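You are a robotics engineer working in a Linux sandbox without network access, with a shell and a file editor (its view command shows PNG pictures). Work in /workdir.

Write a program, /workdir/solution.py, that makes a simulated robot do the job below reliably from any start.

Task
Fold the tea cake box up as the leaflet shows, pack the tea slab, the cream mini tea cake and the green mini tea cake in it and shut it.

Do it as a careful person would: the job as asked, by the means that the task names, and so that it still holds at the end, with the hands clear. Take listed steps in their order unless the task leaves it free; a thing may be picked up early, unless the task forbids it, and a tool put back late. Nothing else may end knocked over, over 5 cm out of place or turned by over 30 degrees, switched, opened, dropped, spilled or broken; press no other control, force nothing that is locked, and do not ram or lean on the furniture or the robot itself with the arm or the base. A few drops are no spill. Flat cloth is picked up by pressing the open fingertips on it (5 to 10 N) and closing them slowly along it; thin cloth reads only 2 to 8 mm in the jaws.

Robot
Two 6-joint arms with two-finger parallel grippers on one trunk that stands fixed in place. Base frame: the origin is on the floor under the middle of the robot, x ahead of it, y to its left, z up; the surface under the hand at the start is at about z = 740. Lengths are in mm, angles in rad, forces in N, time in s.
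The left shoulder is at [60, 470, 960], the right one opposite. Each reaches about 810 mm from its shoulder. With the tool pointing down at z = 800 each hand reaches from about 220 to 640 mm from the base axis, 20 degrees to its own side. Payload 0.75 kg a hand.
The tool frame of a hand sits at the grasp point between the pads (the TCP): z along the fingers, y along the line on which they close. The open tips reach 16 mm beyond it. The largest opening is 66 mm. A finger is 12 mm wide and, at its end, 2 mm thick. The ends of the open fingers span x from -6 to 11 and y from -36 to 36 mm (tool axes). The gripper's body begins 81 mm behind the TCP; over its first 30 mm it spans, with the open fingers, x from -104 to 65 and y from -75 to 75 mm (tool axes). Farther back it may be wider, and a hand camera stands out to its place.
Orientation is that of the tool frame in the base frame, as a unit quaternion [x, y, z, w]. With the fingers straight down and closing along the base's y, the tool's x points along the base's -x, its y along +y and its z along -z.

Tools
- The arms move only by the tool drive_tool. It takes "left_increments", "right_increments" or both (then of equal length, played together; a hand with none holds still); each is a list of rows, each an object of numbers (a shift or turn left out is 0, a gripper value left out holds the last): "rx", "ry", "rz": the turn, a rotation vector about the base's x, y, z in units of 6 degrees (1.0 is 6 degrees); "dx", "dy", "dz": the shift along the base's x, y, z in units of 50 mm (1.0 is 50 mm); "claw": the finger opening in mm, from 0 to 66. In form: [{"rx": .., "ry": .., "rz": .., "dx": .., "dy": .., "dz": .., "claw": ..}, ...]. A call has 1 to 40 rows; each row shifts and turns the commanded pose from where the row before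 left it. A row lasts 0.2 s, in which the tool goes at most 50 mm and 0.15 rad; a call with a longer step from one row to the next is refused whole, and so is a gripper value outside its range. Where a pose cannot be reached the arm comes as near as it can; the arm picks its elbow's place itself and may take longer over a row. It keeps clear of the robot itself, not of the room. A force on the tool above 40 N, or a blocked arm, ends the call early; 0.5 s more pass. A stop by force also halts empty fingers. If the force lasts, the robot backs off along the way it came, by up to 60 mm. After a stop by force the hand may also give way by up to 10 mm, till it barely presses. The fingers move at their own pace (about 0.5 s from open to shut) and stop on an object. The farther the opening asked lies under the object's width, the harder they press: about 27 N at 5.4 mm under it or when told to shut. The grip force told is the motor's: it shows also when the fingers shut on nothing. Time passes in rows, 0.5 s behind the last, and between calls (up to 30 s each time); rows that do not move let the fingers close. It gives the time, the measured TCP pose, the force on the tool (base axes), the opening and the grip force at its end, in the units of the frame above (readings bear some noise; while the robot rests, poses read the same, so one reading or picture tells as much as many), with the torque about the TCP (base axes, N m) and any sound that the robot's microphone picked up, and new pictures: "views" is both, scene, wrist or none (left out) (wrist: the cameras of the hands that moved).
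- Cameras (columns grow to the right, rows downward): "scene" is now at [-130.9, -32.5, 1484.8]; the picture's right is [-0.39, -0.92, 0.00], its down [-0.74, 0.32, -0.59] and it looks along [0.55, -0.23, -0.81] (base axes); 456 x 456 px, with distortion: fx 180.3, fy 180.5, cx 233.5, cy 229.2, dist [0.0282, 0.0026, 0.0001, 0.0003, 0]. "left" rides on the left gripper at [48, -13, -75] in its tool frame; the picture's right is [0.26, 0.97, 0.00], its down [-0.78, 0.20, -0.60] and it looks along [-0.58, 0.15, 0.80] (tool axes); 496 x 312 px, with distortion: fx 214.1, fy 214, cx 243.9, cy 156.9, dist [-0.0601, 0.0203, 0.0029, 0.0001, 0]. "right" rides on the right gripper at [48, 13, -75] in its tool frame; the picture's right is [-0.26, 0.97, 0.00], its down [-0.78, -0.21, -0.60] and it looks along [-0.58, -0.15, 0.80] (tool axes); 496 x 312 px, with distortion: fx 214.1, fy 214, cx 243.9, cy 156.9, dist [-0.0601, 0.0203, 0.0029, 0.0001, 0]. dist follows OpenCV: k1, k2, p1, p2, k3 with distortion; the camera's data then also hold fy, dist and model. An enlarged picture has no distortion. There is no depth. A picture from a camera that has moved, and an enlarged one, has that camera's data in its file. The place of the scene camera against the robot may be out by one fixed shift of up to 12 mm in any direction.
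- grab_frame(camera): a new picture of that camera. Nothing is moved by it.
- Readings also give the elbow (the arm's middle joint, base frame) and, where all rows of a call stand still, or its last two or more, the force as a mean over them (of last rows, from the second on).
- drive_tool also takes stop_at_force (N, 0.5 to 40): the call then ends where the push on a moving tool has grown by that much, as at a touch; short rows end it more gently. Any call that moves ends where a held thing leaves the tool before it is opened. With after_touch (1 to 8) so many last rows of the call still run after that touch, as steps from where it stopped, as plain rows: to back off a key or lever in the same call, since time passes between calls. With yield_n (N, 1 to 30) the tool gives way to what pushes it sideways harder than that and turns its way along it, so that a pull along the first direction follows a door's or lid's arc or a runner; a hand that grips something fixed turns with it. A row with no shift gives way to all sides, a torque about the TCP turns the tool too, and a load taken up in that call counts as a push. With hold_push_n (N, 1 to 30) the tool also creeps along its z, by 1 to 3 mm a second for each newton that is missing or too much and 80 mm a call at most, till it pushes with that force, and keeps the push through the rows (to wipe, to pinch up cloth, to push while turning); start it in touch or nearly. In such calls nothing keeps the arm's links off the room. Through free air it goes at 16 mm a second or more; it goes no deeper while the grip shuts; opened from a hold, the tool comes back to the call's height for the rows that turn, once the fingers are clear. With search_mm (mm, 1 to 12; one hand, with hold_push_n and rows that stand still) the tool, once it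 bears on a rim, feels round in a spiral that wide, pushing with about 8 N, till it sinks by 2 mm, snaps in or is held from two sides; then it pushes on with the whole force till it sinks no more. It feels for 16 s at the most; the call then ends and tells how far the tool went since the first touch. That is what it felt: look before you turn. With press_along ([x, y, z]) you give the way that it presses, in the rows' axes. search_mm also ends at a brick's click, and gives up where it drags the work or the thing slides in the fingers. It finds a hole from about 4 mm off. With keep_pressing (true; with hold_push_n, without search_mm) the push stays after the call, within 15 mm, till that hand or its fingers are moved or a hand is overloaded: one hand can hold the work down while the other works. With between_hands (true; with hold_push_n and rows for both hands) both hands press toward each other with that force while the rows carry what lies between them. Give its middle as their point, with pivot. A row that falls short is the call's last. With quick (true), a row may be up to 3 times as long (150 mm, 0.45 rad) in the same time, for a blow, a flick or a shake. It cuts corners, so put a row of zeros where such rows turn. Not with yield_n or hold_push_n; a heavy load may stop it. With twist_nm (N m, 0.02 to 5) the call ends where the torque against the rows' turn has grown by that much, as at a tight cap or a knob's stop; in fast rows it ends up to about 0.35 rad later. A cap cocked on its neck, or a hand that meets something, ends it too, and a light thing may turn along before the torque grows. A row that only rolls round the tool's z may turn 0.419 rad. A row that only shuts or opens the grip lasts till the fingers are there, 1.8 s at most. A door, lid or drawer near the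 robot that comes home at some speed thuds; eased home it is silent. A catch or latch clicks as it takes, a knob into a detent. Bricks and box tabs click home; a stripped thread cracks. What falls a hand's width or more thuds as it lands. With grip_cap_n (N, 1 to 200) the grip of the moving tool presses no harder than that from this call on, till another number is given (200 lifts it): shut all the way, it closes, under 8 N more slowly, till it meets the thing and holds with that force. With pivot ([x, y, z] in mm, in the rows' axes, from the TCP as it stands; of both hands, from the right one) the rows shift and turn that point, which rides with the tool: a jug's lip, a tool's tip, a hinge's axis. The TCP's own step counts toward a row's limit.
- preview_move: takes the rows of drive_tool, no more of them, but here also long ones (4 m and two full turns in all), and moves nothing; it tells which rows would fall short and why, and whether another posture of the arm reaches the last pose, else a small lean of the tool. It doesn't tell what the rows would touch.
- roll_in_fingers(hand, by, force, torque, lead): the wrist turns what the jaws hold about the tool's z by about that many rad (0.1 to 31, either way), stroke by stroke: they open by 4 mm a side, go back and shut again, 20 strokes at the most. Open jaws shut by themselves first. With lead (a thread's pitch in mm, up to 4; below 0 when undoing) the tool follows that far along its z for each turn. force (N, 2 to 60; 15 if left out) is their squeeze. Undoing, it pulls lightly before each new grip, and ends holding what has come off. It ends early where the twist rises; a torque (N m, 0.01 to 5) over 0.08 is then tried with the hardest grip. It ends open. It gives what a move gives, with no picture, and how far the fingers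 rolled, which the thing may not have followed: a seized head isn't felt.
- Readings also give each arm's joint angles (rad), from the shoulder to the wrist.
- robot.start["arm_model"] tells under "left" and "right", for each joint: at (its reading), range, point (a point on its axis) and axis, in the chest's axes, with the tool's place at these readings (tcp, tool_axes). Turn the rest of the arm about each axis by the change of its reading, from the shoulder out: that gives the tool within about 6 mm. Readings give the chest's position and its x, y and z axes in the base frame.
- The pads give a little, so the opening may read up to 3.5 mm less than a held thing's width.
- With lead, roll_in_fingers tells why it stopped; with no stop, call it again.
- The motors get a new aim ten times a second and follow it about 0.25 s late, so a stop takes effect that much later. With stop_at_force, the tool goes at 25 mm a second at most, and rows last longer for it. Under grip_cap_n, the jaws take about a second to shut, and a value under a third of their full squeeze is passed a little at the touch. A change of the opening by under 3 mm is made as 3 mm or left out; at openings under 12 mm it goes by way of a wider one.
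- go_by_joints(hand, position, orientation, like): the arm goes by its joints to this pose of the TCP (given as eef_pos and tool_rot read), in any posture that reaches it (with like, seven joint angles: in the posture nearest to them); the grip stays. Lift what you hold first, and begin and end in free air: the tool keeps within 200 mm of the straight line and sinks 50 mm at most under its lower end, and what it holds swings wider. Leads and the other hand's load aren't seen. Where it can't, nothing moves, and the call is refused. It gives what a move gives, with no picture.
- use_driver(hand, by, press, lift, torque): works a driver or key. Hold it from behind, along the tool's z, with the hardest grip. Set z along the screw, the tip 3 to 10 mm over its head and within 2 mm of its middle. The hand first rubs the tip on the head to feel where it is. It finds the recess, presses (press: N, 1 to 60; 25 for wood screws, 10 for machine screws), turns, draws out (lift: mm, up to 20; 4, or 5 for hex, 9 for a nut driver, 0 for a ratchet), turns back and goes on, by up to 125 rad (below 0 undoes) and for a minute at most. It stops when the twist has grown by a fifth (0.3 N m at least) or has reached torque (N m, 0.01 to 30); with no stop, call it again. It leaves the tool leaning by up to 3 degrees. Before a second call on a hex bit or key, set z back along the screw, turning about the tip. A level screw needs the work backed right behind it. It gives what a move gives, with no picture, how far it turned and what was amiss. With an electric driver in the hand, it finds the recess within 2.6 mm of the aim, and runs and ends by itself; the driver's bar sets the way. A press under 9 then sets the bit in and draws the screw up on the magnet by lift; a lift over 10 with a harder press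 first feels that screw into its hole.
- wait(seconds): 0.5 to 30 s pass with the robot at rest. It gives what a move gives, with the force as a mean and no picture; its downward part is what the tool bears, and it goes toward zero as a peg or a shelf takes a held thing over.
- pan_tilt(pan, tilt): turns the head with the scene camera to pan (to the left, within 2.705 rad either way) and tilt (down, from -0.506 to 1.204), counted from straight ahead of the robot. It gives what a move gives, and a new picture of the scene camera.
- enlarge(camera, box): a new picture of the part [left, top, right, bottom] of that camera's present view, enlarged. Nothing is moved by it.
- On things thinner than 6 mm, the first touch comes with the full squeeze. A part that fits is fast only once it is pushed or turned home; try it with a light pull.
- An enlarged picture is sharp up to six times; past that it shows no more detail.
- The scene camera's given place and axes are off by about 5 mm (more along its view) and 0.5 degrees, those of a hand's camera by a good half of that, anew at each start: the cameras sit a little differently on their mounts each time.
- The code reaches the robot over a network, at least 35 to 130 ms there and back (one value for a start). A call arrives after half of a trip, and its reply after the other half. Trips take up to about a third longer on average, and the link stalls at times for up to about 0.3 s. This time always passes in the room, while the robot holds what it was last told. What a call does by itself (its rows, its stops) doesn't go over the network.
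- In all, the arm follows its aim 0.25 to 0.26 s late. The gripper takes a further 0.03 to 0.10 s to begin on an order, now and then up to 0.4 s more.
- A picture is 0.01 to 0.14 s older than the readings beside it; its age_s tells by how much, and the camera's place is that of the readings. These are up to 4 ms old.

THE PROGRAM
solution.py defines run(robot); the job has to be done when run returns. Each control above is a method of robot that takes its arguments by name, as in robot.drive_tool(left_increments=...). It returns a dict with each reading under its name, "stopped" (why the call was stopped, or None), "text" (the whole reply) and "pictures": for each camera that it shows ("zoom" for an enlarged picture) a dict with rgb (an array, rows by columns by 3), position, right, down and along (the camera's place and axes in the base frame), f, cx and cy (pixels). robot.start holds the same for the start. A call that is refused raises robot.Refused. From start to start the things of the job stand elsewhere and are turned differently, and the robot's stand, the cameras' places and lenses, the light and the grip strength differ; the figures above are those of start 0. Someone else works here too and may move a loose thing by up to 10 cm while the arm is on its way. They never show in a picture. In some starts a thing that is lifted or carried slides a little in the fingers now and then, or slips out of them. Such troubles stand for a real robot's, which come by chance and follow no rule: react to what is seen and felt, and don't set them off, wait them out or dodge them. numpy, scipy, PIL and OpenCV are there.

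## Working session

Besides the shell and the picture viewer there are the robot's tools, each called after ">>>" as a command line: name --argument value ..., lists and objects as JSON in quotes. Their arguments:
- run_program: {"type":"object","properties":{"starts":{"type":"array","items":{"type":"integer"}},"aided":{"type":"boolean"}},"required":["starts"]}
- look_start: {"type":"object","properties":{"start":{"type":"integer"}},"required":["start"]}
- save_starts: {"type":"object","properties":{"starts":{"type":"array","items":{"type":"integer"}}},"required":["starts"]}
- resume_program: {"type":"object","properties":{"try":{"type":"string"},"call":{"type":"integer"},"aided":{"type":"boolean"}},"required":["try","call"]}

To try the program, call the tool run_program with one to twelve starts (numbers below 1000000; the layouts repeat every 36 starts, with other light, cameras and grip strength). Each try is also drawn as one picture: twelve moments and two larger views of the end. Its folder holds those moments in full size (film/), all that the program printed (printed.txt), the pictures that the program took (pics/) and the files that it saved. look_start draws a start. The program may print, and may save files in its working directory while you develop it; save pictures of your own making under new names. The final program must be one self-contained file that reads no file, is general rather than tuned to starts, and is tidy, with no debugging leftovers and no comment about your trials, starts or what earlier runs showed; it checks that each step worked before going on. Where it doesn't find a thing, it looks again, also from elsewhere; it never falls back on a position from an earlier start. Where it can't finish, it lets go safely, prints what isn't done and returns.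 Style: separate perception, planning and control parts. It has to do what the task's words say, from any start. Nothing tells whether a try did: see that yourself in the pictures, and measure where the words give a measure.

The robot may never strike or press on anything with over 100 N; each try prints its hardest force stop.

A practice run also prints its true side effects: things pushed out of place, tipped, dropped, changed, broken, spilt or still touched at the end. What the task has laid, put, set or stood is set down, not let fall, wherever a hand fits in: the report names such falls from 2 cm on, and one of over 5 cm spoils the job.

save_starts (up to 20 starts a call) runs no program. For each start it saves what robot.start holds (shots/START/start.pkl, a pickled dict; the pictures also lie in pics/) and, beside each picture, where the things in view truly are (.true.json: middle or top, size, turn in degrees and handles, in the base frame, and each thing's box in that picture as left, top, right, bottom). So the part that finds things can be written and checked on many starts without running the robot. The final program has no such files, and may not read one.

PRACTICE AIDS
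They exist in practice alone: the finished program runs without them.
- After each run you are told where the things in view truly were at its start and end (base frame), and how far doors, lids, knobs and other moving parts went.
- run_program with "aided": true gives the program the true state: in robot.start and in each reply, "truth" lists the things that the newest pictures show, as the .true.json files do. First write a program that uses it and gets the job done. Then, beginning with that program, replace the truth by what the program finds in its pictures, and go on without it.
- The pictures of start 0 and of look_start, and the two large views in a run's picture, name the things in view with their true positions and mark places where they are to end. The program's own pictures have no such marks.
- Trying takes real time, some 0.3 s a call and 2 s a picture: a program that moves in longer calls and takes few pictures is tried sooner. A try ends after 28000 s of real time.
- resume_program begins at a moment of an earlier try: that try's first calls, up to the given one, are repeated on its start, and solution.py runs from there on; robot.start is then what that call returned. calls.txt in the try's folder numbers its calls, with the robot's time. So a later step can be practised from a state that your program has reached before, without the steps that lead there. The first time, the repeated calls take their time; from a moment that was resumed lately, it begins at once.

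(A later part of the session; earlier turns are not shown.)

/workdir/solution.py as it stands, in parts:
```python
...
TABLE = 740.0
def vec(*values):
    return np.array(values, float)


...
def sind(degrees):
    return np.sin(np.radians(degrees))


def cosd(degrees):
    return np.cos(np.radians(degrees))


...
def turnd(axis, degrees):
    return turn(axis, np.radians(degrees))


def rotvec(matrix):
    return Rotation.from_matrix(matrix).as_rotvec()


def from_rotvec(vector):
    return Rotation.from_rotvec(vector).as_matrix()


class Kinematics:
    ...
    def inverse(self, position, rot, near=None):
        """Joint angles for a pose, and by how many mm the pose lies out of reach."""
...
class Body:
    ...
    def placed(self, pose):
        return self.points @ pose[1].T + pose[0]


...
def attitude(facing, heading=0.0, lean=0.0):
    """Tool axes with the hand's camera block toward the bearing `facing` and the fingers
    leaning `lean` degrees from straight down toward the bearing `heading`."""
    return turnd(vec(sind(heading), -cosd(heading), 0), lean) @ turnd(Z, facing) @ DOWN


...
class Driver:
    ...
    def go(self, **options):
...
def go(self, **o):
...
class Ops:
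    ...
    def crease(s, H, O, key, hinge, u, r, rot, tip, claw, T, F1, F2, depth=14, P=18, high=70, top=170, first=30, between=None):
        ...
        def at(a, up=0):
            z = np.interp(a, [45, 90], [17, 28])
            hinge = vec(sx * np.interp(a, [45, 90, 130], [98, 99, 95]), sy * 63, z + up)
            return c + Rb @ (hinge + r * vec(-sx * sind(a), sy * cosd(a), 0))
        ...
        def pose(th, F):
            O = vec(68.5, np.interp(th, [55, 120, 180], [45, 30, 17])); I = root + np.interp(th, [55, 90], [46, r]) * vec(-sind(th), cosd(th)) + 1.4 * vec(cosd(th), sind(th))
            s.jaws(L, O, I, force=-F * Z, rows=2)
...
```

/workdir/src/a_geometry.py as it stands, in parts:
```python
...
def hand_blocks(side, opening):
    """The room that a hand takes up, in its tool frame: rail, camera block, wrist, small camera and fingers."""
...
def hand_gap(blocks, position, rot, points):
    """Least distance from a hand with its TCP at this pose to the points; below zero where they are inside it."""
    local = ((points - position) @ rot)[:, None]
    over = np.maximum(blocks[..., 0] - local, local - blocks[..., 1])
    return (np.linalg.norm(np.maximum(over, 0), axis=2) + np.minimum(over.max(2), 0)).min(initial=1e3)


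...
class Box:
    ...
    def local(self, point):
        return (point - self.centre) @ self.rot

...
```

```bash
cd /workdir && cat runs/025*/printed.txt | grep -v '^left_\|^right_\|^chest' | head -70; cat runs/026*/printed.txt | head -24; sed -n '/^def run/,$p' runs/032*/solution.py | grep -v RESUME; sed -n '/^def run/,$p' runs/033*/solution.py | grep -v RESUME
```

```text
zero left [ -3.1 -13.7   5.2   0.1   2.9  -7.2]
zero right [-4.6 -9.9  9.4 -2.3  1.2  2.2]
hold r [ 1.7 82.9  3.4] e [-3.3  0.9  0.4] F [ 0 -1 17] Ffe=80.8 Nfe=86.0 FS=78.7 NS=83.2 Nbe=87.0 Fbe=79.9 box=(369, 51, 7.0, 0)
down l [ -1.9 180.4   0.8] e [-1.9  0.4  3.8] F [-6  9 24] 
in 11 l [ -1.9 168.9   1.3] e [-1.9 -3.1  0.5] F [ 2  8 -1] 
arc l [ -1.1 151.4  40.3] e [-1.1 -5.6  6.7] F [-7 16  9] inn=38.4 top=14.2
   polar [51.8 49.8]
off l [ -0.7 179.2   0.8] e [-0.7 -0.8  0. ] F [ 1 -1  5] inn=13.4 top=0.0
hold r [  0.1 -14.1   3.3] e [ 0.2 -1.1  0.3] F [-4 -4 21] box=(369, 52, 7.0, 0)
in 5 l [ -3.4 166.    1.1] e [-3.2 -5.1  0.3] F [2 0 0] inn=16.0
push40 l [ -2.5 143.8  35.1] e [-1.2 -6.6  3.8] F [-1  5 -5] inn=37.0 top=8.2 fw=9.1 box=(370, 53, 7.0, 0)
push94 l [  0.7 116.1  36.6] e [ 1.9  4.6 -1.3] F [-5 12  2] inn=76.2 top=15.9 fw=12.7
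push170.0 l [ 0.4 81.1  9.8] e [ 1.6  3.4 -0.9] F [-5  7  7] inn=154.7 top=19.3 fw=-0.0
flat l [ 0.5 80.   5.6] e [1.8 2.9 0.9] F [-5  9 22] top=25.5
done l [ -2.2 142.   99.5] e [-1.   0.3  1.2] F [-1  0 -3] inn=85.3 top=9.8
grip l [ -0.1 125.1  31.5] e [-0.1  2.1 -0.5] F [-5  8  4] inn=83.7 top=7.6
lifted l [  0.1 109.6  70.1] e [ 0.1  4.8 -1.6] F [-1  4 -8] inn=40.7 fw=43.0
let go l [ -0.6 115.6  51.9] e [-0.6  1.6 -2.1] F [ 0 -1  1] inn=66.5 fw=17.5
hold r [  0.5 -50.3   3.3] e [ 0.5 -0.3  0.3] F [ 2  1 21] 
raise70 l [ 0.4 58.3 62.8] e [ 0.4 -0.1  0.3] F [ 4  0 -4] Ffe=82.9 inn=67.2 top=8.4 fw=66.6 FS=77.4
raise89 l [ 0.3 48.6 68.9] e [0.3 1.2 0.2] F [1 2 2] Ffe=87.5 fw=82.7 Nfe=88.3 FS=76.5
roll90 l [ 3.9 48.9 51.2] e [3.9 1.1 3.5] F [-4  6  4] Ffe=89.7 inn=80.0 top=6.3 fw=88.3 Nfe=89.3
roll120 l [ 6.4 49.7 46.3] e [ 6.4 -0.1 10.7] F [-6 10 12] Ffe=92.5 inn=91.7 top=8.4 fw=90.9 Nfe=94.5 FS=79.4
   near: hands=12
roll150 l [ 7.6 53.1 42. ] e [ 7.6 -3.1 16.2] F [-6 10 17] Ffe=90.7 inn=106.0 top=11.0 Nfe=91.0 FS=81.4
   near: hands=9
roll178 l [ 7.4 57.2 41.8] e [ 7.4 -7.2 21.6] F [ 1  1 14] inn=112.6 top=13.7 FS=82.8
   near: hands=17
pinch l [ 7.4 59.3 42. ] e [ 7.4 -5.1 21.7] F [-1  3 16] inn=116.5 top=16.6 FS=83.9 NS=84.0
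21.0
   near: hands=17
open l [ 6.7 59.8 42. ] e [ 6.7 -4.6 21.7] F [ 1 -1  1] Ffe=89.3 inn=113.6 top=14.2 fw=88.4 Nfe=89.4
up l [ 2.1 64.9 81.8] e [2.1 0.5 1.6] F [-1  0 -3] Ffe=81.1 inn=85.2 top=9.9 fw=51.0 Nfe=86.1 FS=78.8 NS=83.2
up r [ -25.9 -291.2  188.6] e [-0.1  0.9 -1.4] F [ 5  4 -1] 
roll90 l [ 3.7 46.8 49.7] e [3.7 1.3 2.1] F [-3  5  7] inn=79.0 top=7.7 fw=88.8 Nbe=87.0 Fbe=79.9 Ffe=87.5 Nfe=89.4 NS=82.8 FS=76.9 box=(370, 53, 7.0, 0)
   r, th 41 85 open 54.2 F 6
roll l [ 4.3 46.5 46.6] e [4.3 0.9 2.3] F [-1  4  8] inn=84.8 fw=89.4 FS=78.1
   r, th 41 92 open 52.0 F 6
roll l [ 4.8 46.1 44.5] e [4.8 0.1 3.5] F [-1  3  8] inn=87.8 fw=90.9 Nfe=94.2 FS=79.2
   r, th 42 97 open 51.5 F 10
roll l [ 5.3 46.2 41.4] e [ 5.3 -0.2  2.8] F [-1  3 12] inn=92.7 Nfe=98.4 FS=80.3
   r, th 42 103 open 49.8 F 14
roll l [-3.7 55.6 24.1] e [ -3.7   8.4 -11.8] F [-2  3  4] inn=117.2 top=13.8 fw=89.6 Nfe=89.5 NS=84.1 FS=84.1
   r, th 42 133 open 47.0 F 14
   near: hands=7
roll l [-2.3 56.2 20.1] e [-2.3  2.2 -3.8] F [-4  7 14] inn=119.7 top=28.8 NS=85.5 FS=85.5
   r, th 44 150 open 29.8 F 14
   near: hands=-2
!! time: 245.1
left_eef_pos: [362.5, 113.2, 765.4]
left_tool_rot: [-0.06, 0.993, 0.104, -0.012]
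left_force: [1.2, -3.0, -0.7]
left_torque: [-0.15, -0.18, 0.02]
left_opening: 22.2
left_gripper_force: 3.5
left_joint angles: [0.909, 0.792, 0.0, 1.37, -0.105, 1.168, 1.079]
left_elbow: [217.0, 268.0, 1128.1]
right_eef_pos: [377.0, -2.2, 759.0]
def run(robot):
    o = Ops(robot); d, L, R, g, W = o.d, o.L, o.R, o.g, o.W
    def rep(H, tag):
        g.rep(H, tag); print('     L', d.reading['left_opening'], d.reading['left_gripper_force'])
    R.tip = vec(2.5, 0, 16)
    R.shift(0 * X, force=0 * Z, rows=2); R.shift(vec(0, -25, 70)); R.shift(vec(0, -40, 0)); rep(R, 'up')
    L.line(W(12, 66, 12), g.Rb @ attitude(0, 180, 6), pace=3); L.shift(0 * Z, claw=16, rows=4); rep(L, 'loose')
    L.line(L.where()[0], g.Rb @ attitude(0, 180, 6), rows=3); rep(L, 'loose')
    R.line(W(-82, -40, 75), g.Rb @ attitude(-70, 10, 16), claw=0); R.line(W(-82, 60, 70)); R.line(W(-82, 60, 58), pace=4); rep(R, 'over')
    for F in (10, 15, 20, 25, 30, 34, 38):
        R.line(W(-82, 59, 55), force=-F * Z, rows=3); rep(R, f'press {F}')
        if 'click' in d.reading['text']: break
    g.zoom(W(0, 60, 20))
    L.shift(0 * X, claw=30, rows=4); rep(L, 'open')
    R.shift(0 * X, force=0 * Z, rows=2); R.shift(20 * Z); R.shift(vec(0, -100, 20)); R.swing(vec(380, -240, 930), attitude(-90, 90, 10)); g.rep(R, 'up')
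    L.shift(60 * Z); L.swing(vec(380, 240, 930), attitude(90, -90, 10)); g.rep(L, 'up')
    g.zoom(W(0, 0, 20)); print(g.state(True))
def run(robot):
    o = Ops(robot); d, L, R, g, W = o.d, o.L, o.R, o.g, o.W
    def rep(H, tag):
        g.rep(H, tag); print('     L', d.reading['left_opening'], d.reading['left_gripper_force'])
    L.shift(0 * X, claw=0, rows=8); d.go(grip_cap_n=8); rep(L, 'pinch8'); print(d.reading['text'][-300:])
    L.shift(0 * X, claw=0, rows=8); d.go(grip_cap_n=15); rep(L, 'pinch15')
    L.shift(0 * X, claw=0, rows=8); d.go(grip_cap_n=200); rep(L, 'pinch')
    L.shift(0 * X, claw=30, rows=4); rep(L, 'open')
    g.zoom(W(0, 60, 20))
    R.shift(0 * X, force=0 * Z, rows=2); R.shift(20 * Z); R.shift(vec(0, -100, 20)); R.swing(vec(380, -240, 930), attitude(-90, 90, 10)); g.rep(R, 'up')
    L.shift(0 * X, claw=60, rows=3); L.shift(75 * Z); L.swing(vec(380, 240, 930), attitude(90, -90, 10)); g.rep(L, 'up')
    g.zoom(W(0, 0, 20)); print(g.state(True))
```

```bash
cd /workdir && for r in 034 035 036; do echo "## $r"; cat runs/$r*/printed.txt | cut -c1-170 | head -50; sed -n '/^def run/,$p' runs/$r*/solution.py | grep -v RESUME; done; cat runs/045*/printed.txt | cut -c1-170
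```

```text
## 034
   near: hands=7
pinch l [-4.1 65.5  6.2] e [-1.1  3.8 -2.2] F [ 2 -1  0] fw=90.3 inn=108.6 top=71.6 Nfe=89.8 NS=88.4 FS=88.4 Nbe=86.8 Fbe=79.6 box=(388, 61, 11.0, 0)
     L 8.2 33.0 ['stopped', 'text', 'time', "left joints allow a turn about the tool's z of", 'head pan, tilt', 'truth', 'pictures']
   near: hands=7
open l [-4.  65.4  6.3] e [-1.   3.8 -2.1] F [ 0  0 -1] inn=98.2 top=82.2 SOUND heard: click, click
     L 30.2 0.1 ['stopped', 'text', 'time', "left joints allow a turn about the tool's z of", 'head pan, tilt', 'heard', 'truth', 'pictures']
   near: hands=7
more r [-84.5  56.   52.2] e [-2.5 -3.  -2.8] F [-3 -9 34] inn=96.8 top=83.6
     L 30.2 0.0 ['stopped', 'text', 'time', "right joints allow a turn about the tool's z of", 'head pan, tilt', 'truth', 'pictures']
   near: hands=7
up r [-84.8  59.1  71.7] e [-3.  -0.9 -3.3] F [ 0 -1 -3] fw=89.5 top=82.6 box=(388, 60, 11.0, 0)
     L 30.2 0.1 ['stopped', 'text', 'time', "right joints allow a turn about the tool's z of", 'head pan, tilt', 'truth', 'pictures']
fw=89.5 inn=96.5 top=82.6 Nfe=89.6 NS=89.0 FS=89.0 Nbe=86.8 Fbe=79.6 bw=-0.0 lid=0.0 Nw=0.2 Fw=0.3 box=(388, 60, 11.0, 0)
def run(robot):
    o = Ops(robot); d, L, R, g, W = o.d, o.L, o.R, o.g, o.W
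    R.claw = 0
    def rep(H, tag):
        g.rep(H, tag); print('     L', d.reading['left_opening'], d.reading['left_gripper_force'], [k for k in d.reading if not k.startswith(('left_', 'right_', 'chest'))])
    L.shift(0 * X, claw=0, rows=4); d.go(grip_cap_n=200); rep(L, 'pinch')
    L.shift(0 * X, claw=30, rows=4); rep(L, 'open')
    R.shift(0 * X, force=-36 * Z, rows=3); rep(R, 'more')
    R.shift(0 * X, force=0 * Z, rows=2); R.shift(20 * Z); rep(R, 'up')
    print(g.state(True))
## 035
zero left [ -4.1 -14.3  13.2  -0.1  -1.8   2.2]
zero right [ -6.  -11.3   5.5   4.2   4.5  -4.1]
hold l [ -2.6 -20.4   2.3] e [-2.6 -0.4 -0.7] F [-2  2  8] top=81.3 fw=89.5 inn=97.8 Nfe=89.6 FS=89.0 NS=89.0 Nbe=86.8 Fbe=79.6 box=(388, 60, 11.0, 0)
moved l [ 3.8 -0.1  2.4] e [ 0.3  2.7 -0.6] F [ 3 -3  2] box=(411, 122, 11.0, 0)
up l [ -6.  120.6 194.1] e [ 2.  -1.2  4.1] F [ 6 -3  0] 
hold l [  -0.6 -132.9    1.5] e [-0.6  2.1 -1.5] F [-3  3 19] 
down r [-141.7 -191.1    0.1] e [0.8 1.9 3.1] F [-3 -6 15] 
in 10 r [-129.7 -193.6    0.8] e [ 4.8 -0.6  0.6] F [-10  -3   8] 
arc r [-125.4 -194.4   16.3] e [ 3.5 -5.4 -4.8] F [-15  -6  -3] Nw=22.0 box=(409, 122, 13.0, 0)
   polar [36.3 26.3]
off r [-147.5 -188.9    0.2] e [-0.3 -0.5  0.1] F [ 2 -2  7] Nw=5.1
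in 6 r [-128.8 -194.5    0.7] e [10.4 -5.9  0.6] F [-3  0  1] 
push40 r [-123.9 -193.1   17.9] e [-6.  -4.  -7.5] F [-12  -8  -3] Nw=30.6 box=(410, 122, 13.0, 0)
push94 r [ -85.9 -188.2   33.2] e [-0.2  2.1  1.1] F [-9 -4  3] Nw=95.6
push170.0 r [ -57.7 -188.    10.9] e [-1.1  3.4  1.6] F [-4 -2  6] Nw=165.8
flat r [ -56.9 -188.2    7. ] e [-0.9  3.1  2.9] F [-6 -5 22] Nw=172.0
done r [-114.7 -190.    92.2] e [-1.4 -0.6 -0.7] F [ 5  3 -2] Nw=92.7
moved l [  -7.1 -124.1    2.1] e [-0.8  2.4 -0.9] F [ 3 -3  3] Nbe=88.3 box=(357, 122, 9.0, 0)
Traceback (most recent call last):
  File "solution.py", line 505, in run
    o.crease(R, L, 'Fw', (92.7, -193), X, 41.8, turnd(Y, 10) @ attitude(-90, 90, 24), vec(-2.5, 31.5, 16), 66, 4.5, 10, 6, depth=10)
    ~~~~~~~~^^^^^^^^^^^^^^^^^^^^^^^^^^^^^^^^^^^^^^^^^^^^^^^^^^^^^^^^^^^^^^^^^^^^^^^^^^^^^^^^^^^^^^^^^^^^^^^^^^^^^^^^^^^^^^^^^^^^^^^^
  File "solution.py", line 404, in crease
    H.line(h + u * (r + 8) - 3 * Z, pace=3); H.shift(0 * Z, force=-4 * Z, rows=2); g.rep(H, 'down')
    ~~~~~~^^^^^^^^^^^^^^^^^^^^^^^^^^^^^^^^^
  File "solution.py", line 241, in line
    self.to(p0 + (point - p0) * t, from_rotvec(spin * t) @ r0, f0 + (f1 - f0) * t, claw)
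    ~~~~~~~^^^^^^^^^^^^^^^^^^^^^^^^^^^^^^^^^^^^^^^^^^^^^^^^^^^^^^^^^^^^^^^^^^^^^^^^^^^^^
  File "solution.py", line 231, in to
    self.step(self.solve(point, self.aim()[1] if rot is None else rot, self.q), force, claw)
              ~~~~~~~~~~^^^^^^^^^^^^^^^^^^^^^^^^^^^^^^^^^^^^^^^^^^^^^^^^^^^^^^
  File "solution.py", line 189, in solve
    raise Trouble(f'the {self.name} hand cannot reach {np.round(point)} {np.degrees(q)} {short}')
<run_path>.Trouble: the right hand cannot reach [528. -46. 742.] [ 35.   68.4  35.6  26.7  75.4 111.4] -13.704431594651851
def run(robot):
    o = Ops(robot); d, L, R, g, W = o.d, o.L, o.R, o.g, o.W
    o.hold(L, 0, -20, lean=8, F=8, high=90); o.move(L, 415, 140, 0); o.lift(L, 90)
    o.hold(L, 0, -135, high=90)
    o.crease(R, L, 'Nw', (-92.7, -193), -X, 41.8, turnd(Y, -10) @ attitude(-90, 90, 28), vec(-2.5, -31.5, 16), 66, 4.5, 10, 6, depth=10)
    o.park(R); d.go(); o.move(L, 375, 130, 0); L.shift(0 * Z, force=-18 * Z, rows=2)
    o.crease(R, L, 'Fw', (92.7, -193), X, 41.8, turnd(Y, 10) @ attitude(-90, 90, 24), vec(-2.5, 31.5, 16), 66, 4.5, 10, 6, depth=10)
    o.park(R); d.go()
    o.crease(R, L, 'flap', (0, -240), -Y, 41, attitude(0, 90, 20), vec(2.5, -12.5, 16), 28, 7.5, 15, 7, depth=10, top=120)
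    o.park(R); d.go(); o.lift(L, 90)
    g.zoom(W(0, -80, 20), 55)
## 036
up l [  0.1 122.8 191.5] e [2.6 0.1 1.5] F [ 5 -4  1] Fbe=79.6 Nw=92.7 NS=88.9 FS=88.9 inn=97.9 top=81.1 box=(410, 121, 13.0, 0)
grip l [ 0.4 65.9 28.9] e [ 0.7 -0.8  0.9] F [ 2 -1  6] inn=99.7 box=(411, 118, 13.0, 0)
carried l [-1.  66.4 89.3] e [0.1 0.6 1.3] F [ 0  0 -3] top=78.8 box=(383, 116, 2.0, 0)
hold l [  -3.2 -142.2    1.3] e [-3.2 -0.2 -1.7] F [ 0  0 18] 
down r [ 142.7 -190.2    2.2] e [0.2 2.8 5.2] F [ 0 -1  7] 
in 10 r [ 132.1 -192.2    5.9] e [-2.4 -0.2  3.7] F [ 9 -4  2] Fw=5.3 box=(383, 115, 2.0, 0)
arc r [ 127.9 -191.3   25. ] e [-5.5 -5.2  1.9] F [19  4  0] Fw=33.4 box=(386, 116, -1.0, 0)
   polar [38.1 36.8]
off r [ 150.1 -184.5    6.2] e [0.7 0.8 4. ] F [-7 -4  2] Fw=11.4
in 6 r [ 132.8 -182.4    3.2] e [-8.6  3.3  1. ] F [-4 -7  2] Fw=12.6
push40 r [ 115.  -182.3   29.8] e [-6.3  3.5  2.3] F [13  7 -2] Fw=57.5 box=(386, 115, -1.0, 0)
push94 r [  85.2 -184.8   35.6] e [-3.8  2.7  1.5] F [11  7 -2] Fw=105.4
   near: hands=20
push170.0 r [  58.6 -188.5   11.8] e [-1.4  0.5  0.5] F [2 0 4] Fw=167.6
   near: hands=18
flat r [  58.4 -188.6    8.6] e [-1.1  0.5  2.4] F [ 0 -1 21] Fw=172.0
   near: hands=20
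done r [ 115.  -185.5   95. ] e [-1.6  0.6 -0.1] F [-1  0 -4] Fw=93.9
down r [  -3.9 -289.5    1.4] e [-2.9 -0.4  4.4] F [-7 -9 21] box=(387, 115, -1.0, 0)
in 15 r [  -2.9 -279.8    2. ] e [-1.8 -0.8  0.6] F [ -1 -18   6] box=(387, 113, -1.0, 0)
arc r [ -18.5 -239.4   32.3] e [-19.3  38.   10.4] F [-2 -1 -4] box=(390, 116, -2.0, 0)
   polar [31.  95.2]
off r [  -2.  -288.9    1.8] e [-3.1  1.2  0.4] F [-5 -4  3] 
in 17 r [  -1.3 -279.8    2.2] e [-4.3  5.4  0.8] F [  1 -14   0] box=(393, 119, -3.0, 0)
arc r [  -1.4 -268.9   28.4] e [-10.9  19.    6.5] F [ 1 -4 -3] flap=17.3 box=(407, 132, -7.0, 0)
   polar [31.1 60.3]
off r [   8.8 -306.1    2. ] e [-2.7  0.7  0.6] F [0 0 4] flap=10.1
in 7 r [   0.7 -288.1    2.5] e [-9.9 10.8  1.2] F [ 0 -1  1] 
push40 r [   2.2 -270.    27. ] e [-6.   5.8  0.9] F [-3 -8 -3] flap=41.3 inn=100.4
push94 r [   3.9 -241.3   34.6] e [-1.   3.1  2.1] F [-5 -9  3] flap=87.7
   near: hands=19
push120.0 r [   3.4 -228.5   31.7] e [-0.1  2.5  2.2] F [-3 -7  3] flap=112.3
done r [   5.7 -274.7   91.1] e [-2.3 -0.9 -1.1] F [ 0 -1 -4] flap=56.5
up l [-35.6 104.  192.8] e [4.3 0.  2.8] F [ 5 -4  0] 
def run(robot):
    o = Ops(robot); d, L, R, g, W = o.d, o.L, o.R, o.g, o.W
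    o.lift(L, 90); o.carry(380, 115, 0); o.park(L); o.hold(L, 0, -142, high=90)
    o.crease(R, L, 'Fw', (92.7, -193), X, 41.8, turnd(Y, 10) @ attitude(-90, 90, 24), vec(-2.5, 31.5, 16), 66, 4.5, 10, 6, depth=10)
    o.park(R); d.go()
    o.crease(R, L, 'flap', (0, -240), -Y, 41, attitude(0, 90, 20), vec(2.5, -12.5, 16), 28, 7.5, 15, 7, depth=10, top=120)
    o.park(R); d.go(); o.lift(L, 90)
    g.zoom(W(0, -80, 20), 55)
hold l [-2.6 53.2 52.9] e [-2.6 -0.3  1.6] F [-4  4 21] flap=62.6 top=77.0 Nw=92.5 fw=90.6 inn=102.8 Fw=93.8 NS=89.7 Nbe=93.0 FS=90.1 Fbe=92.2 box=(397, 47, 0.0, 0)
flap r [   0.6 -247.    13.8] e [ 0.6  1.4 -2.6] F [-2 -3  2] 
raised r [   0.3 -116.3  180.1] e [-1.8  0.1 -3.3] F [ -8 -11  -3] flap=29.6 lid=9.4 bw=64.4 box=(397, 47, -1.0, 1)
let go r [  -0.5 -211.8  149. ] e [-0.5  0.1 -1.5] F [ 0  0 -3] flap=59.9 lid=0.1 box=(397, 46, -1.0, 0)
under r [  -2.  -206.7   55.1] e [-2.  -0.6 -2.7] F [-4 -3  2] bw=26.3
bw90 r [ -3.1 -67.7 149.1] e [-3.1  0.8 -2.3] F [-5 -5  0] lid=8.1 bw=85.4
lid30 r [ -5.3 -49.3 100.2] e [-5.3  3.8  0.2] F [1 2 5] lid=32.6 bw=90.6
lid57 r [ -4.4 -50.3  64.7] e [-4.4  3.4  4.1] F [-2 -6 12] lid=54.4
braced r [ -4.7 -50.   65. ] e [-0.9 -3.   1.7] F [-10 -19  13] flap=58.5 fw=89.7 box=(400, 49, 0.0, 0)
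flap 80 l [-3.4 58.3 91.9] e [-1.4  1.7 -0.9] F [-5  5  3] flap=71.3 lid=63.4 box=(402, 53, 0.0, 0)
 r [ -6.6 -46.4  58.3] e [-4.6  1.7 -5.1] F [-6 -8  3] 
flap 109 l [ 0.7 50.2 86.2] e [0.7 2.2 0.8] F [-4  8  4] flap=100.6 lid=66.0 bw=89.8
 r [ -6.1 -41.5  58.6] e [-6.1  2.6 -4.8] F [-3 -9  3] 
down r [ -6.4 -38.9  52.8] e [-6.4  1.3 -5.3] F [ -6 -11   4] flap=103.3 lid=79.0 bw=88.5
 l [-2.  53.1 61.4] e [-2.   0.6  0.6] F [1 4 2] 
down r [ -6.2 -37.6  52.3] e [-6.2  2.2 -2.9] F [ -7 -10   5] flap=104.6 lid=80.1 bw=90.6 box=(402, 54, 0.0, 0)
off l [-0.5 86.9 70.8] e [-0.5  0.4  1.8] F [ 5 -3 -4] flap=96.9 lid=80.9
shut r [ -6.1 -37.2  44.7] e [-6.1 -0.1 -4.2] F [-6 -6 12] flap=87.8 top=76.3 lid=92.5 Nbe=92.3
eased r [ -3.4 -41.   54.4] e [-2.4 -0.9 -2.5] F [ 6 10 -2] flap=86.0 lid=93.8 bw=87.7 Nbe=91.0 box=(403, 54, 0.0, 0)
away r [ -25.  -292.3  189.4] e [-2.   1.7 -0.6] F [5 3 0] 
flap=86.0 top=76.1 Nw=92.5 lid=93.8 fw=89.6 inn=102.8 Fw=93.7 bw=87.7 NS=89.7 Nbe=91.0 FS=90.0 Fbe=92.3 box=(403, 54, 0.0, 0)
```

View /workdir/start0/pics/000_scene.png

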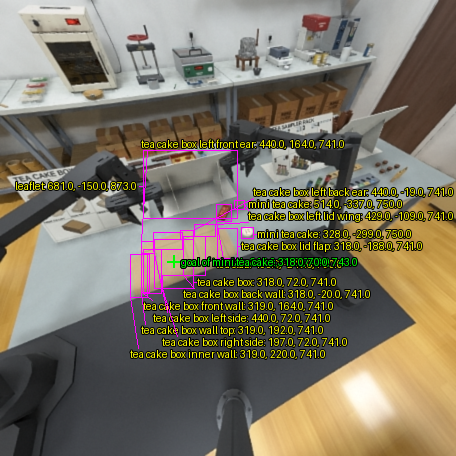

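```bash
cd /workdir && ls -la --time-style=full-iso runs/046_start*/film.png runs/046_start*/solution.py | cut -c30-; head -5 runs/047*/calls.txt | cut -c1-200; ls runs/047*/pics | head -5
cat > src/c_planning.py <<'EOF'
# ---------------------------------------------------------------------------------------------------------------------
# Planning
# ---------------------------------------------------------------------------------------------------------------------

PLATE_EDGE, PLATE_TOP = 185, 833  # the robot's own base plate
GRIP_HEIGHT = 9  # of the pads over the underside of a piece of tea

Station = namedtuple('Station', 'from_plate from_edge from_back farthest y')
STATIONS = {  # the room that each piece of work needs about the middle of the box, and where both hands reach it
    'far side': Station(115, 60, 198, 372, 55), 'near side': Station(223, 175, 112, 480, 55),
    'far ear': Station(145, 90, 185, 400, 55), 'near ear': Station(200, 90, 125, 440, 55),
    'inner wall': Station(155, 95, 170, 400, 50),
    'far wing': Station(145, 90, 185, 395, 115), 'near wing': Station(210, 165, 112, 470, 115),
    'flap': Station(155, 95, 140, 470, 115), 'inside': Station(165, 95, 140, 402, 45)}


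def from_own_side(side, lean):
    """Tool axes of a hand that leans in from its own side, with its camera block underneath."""
    return attitude(90 * side, -90 * side, lean)


class Crease:
    """How a flat panel is folded, in the box's frame: the outer finger of one hand bites its free edge,
    pries it up and pushes it over, while the other hand holds the blank down."""

    def __init__(self, panel, hand, hinge, length, held_at, lift, least, over=170):
        self.panel, self.hand, self.length, self.held_at = panel, hand, length, held_at
        self.lift, self.least, self.over = lift, least, over
        self.hinge, self.way = vec(*hinge, 0), vec(*PANELS[panel][2], 0)
        across = self.way[0] != 0
        self.rot = turnd(np.cross(Z, self.way), 9.5) @ (from_own_side(SIDES[hand], 24) if across else attitude(0))
        self.opening, self.bite = (66, 10) if across else (35, 8)
        self.tip = (HEEL if across else TIP) + np.sign(self.rot[:, 1] @ self.way) * self.opening / 2 * Y
        self.start = self.hinge + (length + 8) * self.way


CREASES = {crease.panel: crease for crease in (
    Crease('far side', 'left', (96.5, 35), 50.5, (0, -20), lift=4.5, least=65),
    Crease('near side', 'right', (-96.5, -35), 50.5, (0, 20), lift=4.5, least=65),
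    Crease('inner wall', 'left', (0, 121), 51, (0, -12), lift=6, least=65),
    Crease('far wing', 'right', (92.7, -193), 41.8, (0, -142), lift=4.5, least=84),
    Crease('near wing', 'right', (-92.7, -193), 41.8, (0, -142), lift=4.5, least=84),
    Crease('flap', 'right', (0, -240), 41, (0, -142), lift=7, least=47, over=120))}


class Ear:
    """How an ear is swung in, in the box's frame: the hand on its side of the box does it."""

    LEANS = {'far back ear': 27, 'near back ear': 5, 'far front ear': 15, 'near front ear': 0}

    def __init__(self, panel):
        end, side = panel.split()[:2]
        self.panel, self.wall, self.station, self.front = panel, end + ' side', end + ' ear', side == 'front'
        self.hand, self.held_at, self.least = ('left', (0, -110), 72) if self.front else ('right', (0, 95), 87)
        self.signs = vec(ENDS[end], SIDES[self.hand], 1)
        self.rot = from_own_side(SIDES[self.hand], self.LEANS[panel])
        self.tip = TIP + np.sign(self.rot[0, 1] * ENDS[end]) * 33 * Y

    def sweep(self, angle):
        """Where the outer fingertip is when the ear has come round by `angle`. It pushes low, so that
        the side wall stays upright, and rises on the way, so that the ear clears the floor."""
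        hinge = vec(np.interp(angle, [45, 90, 130], [99.5, 100.5, 96.5]), 63, np.interp(angle, [20, 90], [12, 28]))
        return self.signs * (hinge + 47 * vec(-sind(angle), cosd(angle), 0))

    def squeeze(self, angle, outer):
        """Middle and opening of jaws whose inner finger draws the ear on toward the side wall."""
        inner = 95 - 42 * sind(angle) + 1.4 * cosd(angle)
        opening = min(66, outer - inner)
        along = 63 + 42 * cosd(angle) + np.interp(angle, [110, 160], [6, 0])
        return self.signs * vec(inner + opening / 2, along, 26), opening


def calibration_views(side, box):
    """Poses of a hand over the blank that between them show how each of its joints is off."""
    arm, facing = Arm(side), 90 * side
    anchor = vec(min(box.pose[0], 420), box.pose[1] - 50, TABLE)
    for (x, y, z), rot in (((0, -30, 130), from_own_side(side, 28)), ((70, -60, 70), from_own_side(side, 30)),
                           ((-50, 50, 110), attitude(0, -facing, 10)), ((-50, -20, 110), attitude(0, -facing, 45)),
                           ((10, 40, 110), attitude(160 - 20 * side, 0, 20)),
                           ((-20, 100, 120), attitude(-facing, -facing, 10))):
        for back in range(12):
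            point = anchor + vec(x, y * side, z) + back * vec(-10, 20 * side, 0)
            if arm.inverse(point - rot @ TIP, rot)[1] > 0.08:
                yield point, rot
                break


def columns(points, step=20):
    """Points, and more of them straight down to the table."""
    stack = np.vstack([points - drop * Z for drop in range(0, 260, step)])
    return stack[stack[:, 2] > TABLE + 2]


Transfer = namedtuple('Transfer', 'take put spot')  # the tool's axes at both ends, and the pose that the tea gets


class Bench:
    """The free strip of the table, and where on it the box and the tea can go."""

    SPOTS = {'tea slab': [(8, -36)], 'cream cake': [(37.5, 19), (-37.5, 19)], 'green cake': [(-37.5, 19), (37.5, 19)]}
    LANE = -262  # the blank keeps to the left of this y

    def __init__(self, clutter):
        lane = clutter[abs(clutter[:, 1]) < 260, 0]
        self.edge, self.back = lane[lane < 340].max(initial=230), lane[lane > 480].min(initial=760)
        self.clutter = clutter[(clutter[:, 0] > self.edge + 20) & (clutter % 12 == clutter[:1] % 12).all(1)]
        plate = [(x, y, PLATE_TOP) for x in (PLATE_EDGE, PLATE_EDGE - 30) for y in range(-640, 200, 20)]
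        self.fixtures = columns(np.vstack([plate, np.c_[self.clutter, [TABLE + 250] * len(self.clutter)]]), 30)
        self.arm = Arm(SIDES['right'])

    def station(self, work, box):
        """The pose that the box has to be brought to for a piece of work, or None if it lies well."""
        need, (x, y, yaw) = STATIONS[work], box.pose
        high = min(self.back - need.from_back, need.farthest)
        low = min(max(PLATE_EDGE + need.from_plate, self.edge + need.from_edge), high + 10)
        if low - 6 <= x <= high + 6 and abs(y - need.y) < 9 and abs(yaw) < 4.5:
            return None
        margin = min(8, (high - low) / 2)
        return vec(np.clip(x, low + margin, high - margin), need.y, 0)

    def in_the_way(self, tea):
        x, y, _ = tea.placed(tea.pose, tea.corners).T
        return ((y > self.LANE) & (x < max(self.edge + 175, 410) + 185)).any()

    def inside(self, tea, box):
        """Whether a piece of tea lies within the walls of the box."""
        x, y, _ = box.local(tea.placed(tea.pose, tea.corners)).T
        return abs(x).max() < 98 and y.min() > -65.5 and y.max() < 62

    def spots_in(self, box, tea, others):
        spots = [vec(*box.at(x, y, 0)[:2], box.pose[2], TABLE + CARD) for x, y in self.SPOTS[tea.name]]
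        return [spot for spot in spots if self.distance(tea, spot, others) > 1.5][:1]

    def spots_aside(self, tea, others):
        """Places for a piece of tea to wait in, clear of the blank's lane."""
        spots = [vec(x, y, 0, TABLE) for x in range(max(self.edge + 70, 340), min(self.back - 70, 540), 30)
                 for y in range(self.LANE - 45, -500, -25)]
        free = [min(self.distance(tea, spot, others), np.linalg.norm(self.clutter - spot[:2], axis=1).min(initial=1e3) - 70,
                    45) - np.linalg.norm(spot[:2] - tea.pose[:2]) / 50 for spot in spots]
        return [spots[k] for k in np.argsort(free)[::-1][:5] if free[k] > 10]

    @staticmethod
    def distance(tea, spot, others):
        rim = tea.placed(spot, tea.rim)[:, None, :2]
        gaps = [np.linalg.norm(rim - other.placed(other.pose, other.rim)[:, :2], axis=2).min()
                * (np.linalg.norm(spot[:2] - other.pose[:2]) > 45) for other in others]
        return min(gaps, default=1e3)

    def awkwardness(self, point, rot, opening, obstacles):
        """Grows as the right hand, with its pads at this pose, nears obstacles or the ends of its joints."""
        position = point - rot @ PADS
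        q, room = self.arm.inverse(position, rot)
        if room < 0.06 or q[4] < 0.25:
            return np.inf
        near = obstacles[np.linalg.norm(obstacles - position + 80 * rot[:, 2], axis=1) < 180]
        gap = hand_gap(hand_blocks(self.arm.side, opening), position, rot, near)
        return 20 / min(gap, 25) + 0.15 / min(room, 0.4) + 0.4 / min(q[4], 0.7) if gap > 1 else np.inf

    def grips(self, tea, pose, opening, obstacles, twists=((0, 0),)):
        """The ways that the hand can hold a piece of tea at a pose: cost, lean and tool axes."""
        point = vec(*pose[:2], pose[3] + GRIP_HEIGHT)
        facings = range(0, 360, 15) if tea.round else (pose[2], pose[2] + 180)
        for facing, lean, (skew, tilt) in itertools.product(facings, (-20, 0, 12, 20, 28, 35), twists):
            rot = turnd(Z, facing + skew) @ turnd(X, tilt) @ attitude(0, 180, lean)
            cost = self.awkwardness(point, rot, opening, obstacles) + abs(skew) / 6 + abs(tilt) / 3 + abs(lean - 20) / 80
            if cost < np.inf:
                yield cost, lean, rot

    def passable(self, tea, transfer, height, obstacles):
        """Whether the hand can carry a piece straight from where it lies to its spot."""
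        spin, last = rotvec(transfer.put @ transfer.take.T), None
        for t in np.linspace(0, 1, 9):
            point = vec(*(tea.pose + (transfer.spot - tea.pose) * t)[:2], TABLE + height + GRIP_HEIGHT)
            rot = from_rotvec(spin * t) @ transfer.take
            q = self.arm.inverse(point - rot @ PADS, rot)[0]
            if self.awkwardness(point, rot, 66, obstacles) > 6 or (last is not None and abs(q - last).max() > 1):
                return False
            last = q
        return True

    def transfer(self, tea, spots, height, box, others):
        """The best way to take a piece of tea to one of the spots, or None."""
        edges = box.placed(EDGE_PANELS, EDGE_POINTS)
        rims = [other.placed(other.pose, other.rim) for other in others]
        obstacles = np.vstack([self.fixtures, columns(np.vstack([edges[edges[:, 2] > TABLE + 8], *rims]))])
        twists = [(0, 0)] if tea.round else list(itertools.product(range(-24, 25, 12), (-12, 0, 12)))
        takes = list(self.grips(tea, tea.pose, 66, obstacles, twists))
        ways = [(cost + more + rank / 5 + np.linalg.norm(rotvec(put @ take.T)) / 2, Transfer(take, put, spot))
                for rank, spot in enumerate(spots) for cost, lean, put in self.grips(tea, spot, tea.width + 7, obstacles)
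                for more, same, take in takes if same == lean]
        ways.sort(key=lambda way: way[0])
        return next((way for _, way in ways[:150] if self.passable(tea, way, height, obstacles)), None)

EOF
```

```text
882 1970-01-01 00:00:00.000000000 +0000 runs/046_start2/film.png
775 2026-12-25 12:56:07.703730600 +0000 runs/046_start2/solution.py
241 1970-01-01 00:00:00.000000000 +0000 runs/046_start3/film.png
775 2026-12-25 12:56:07.795899419 +0000 runs/046_start3/solution.py
640 1970-01-01 00:00:00.000000000 +0000 runs/046_start4/film.png
775 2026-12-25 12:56:03.101125663 +0000 runs/046_start4/solution.py
570 1970-01-01 00:00:00.000000000 +0000 runs/046_start5/film.png
775 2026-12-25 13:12:04.417089527 +0000 runs/046_start5/solution.py
286 1970-01-01 00:00:00.000000000 +0000 runs/046_start6/film.png
775 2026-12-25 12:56:06.984899026 +0000 runs/046_start6/solution.py
1 1.3 s pan_tilt
2 3.5 s drive_tool
3 5.8 s drive_tool
4 10.0 s drive_tool
5 10.1 s enlarge
000_left.json
000_left.png
000_right.json
000_right.png
000_scene.json
```

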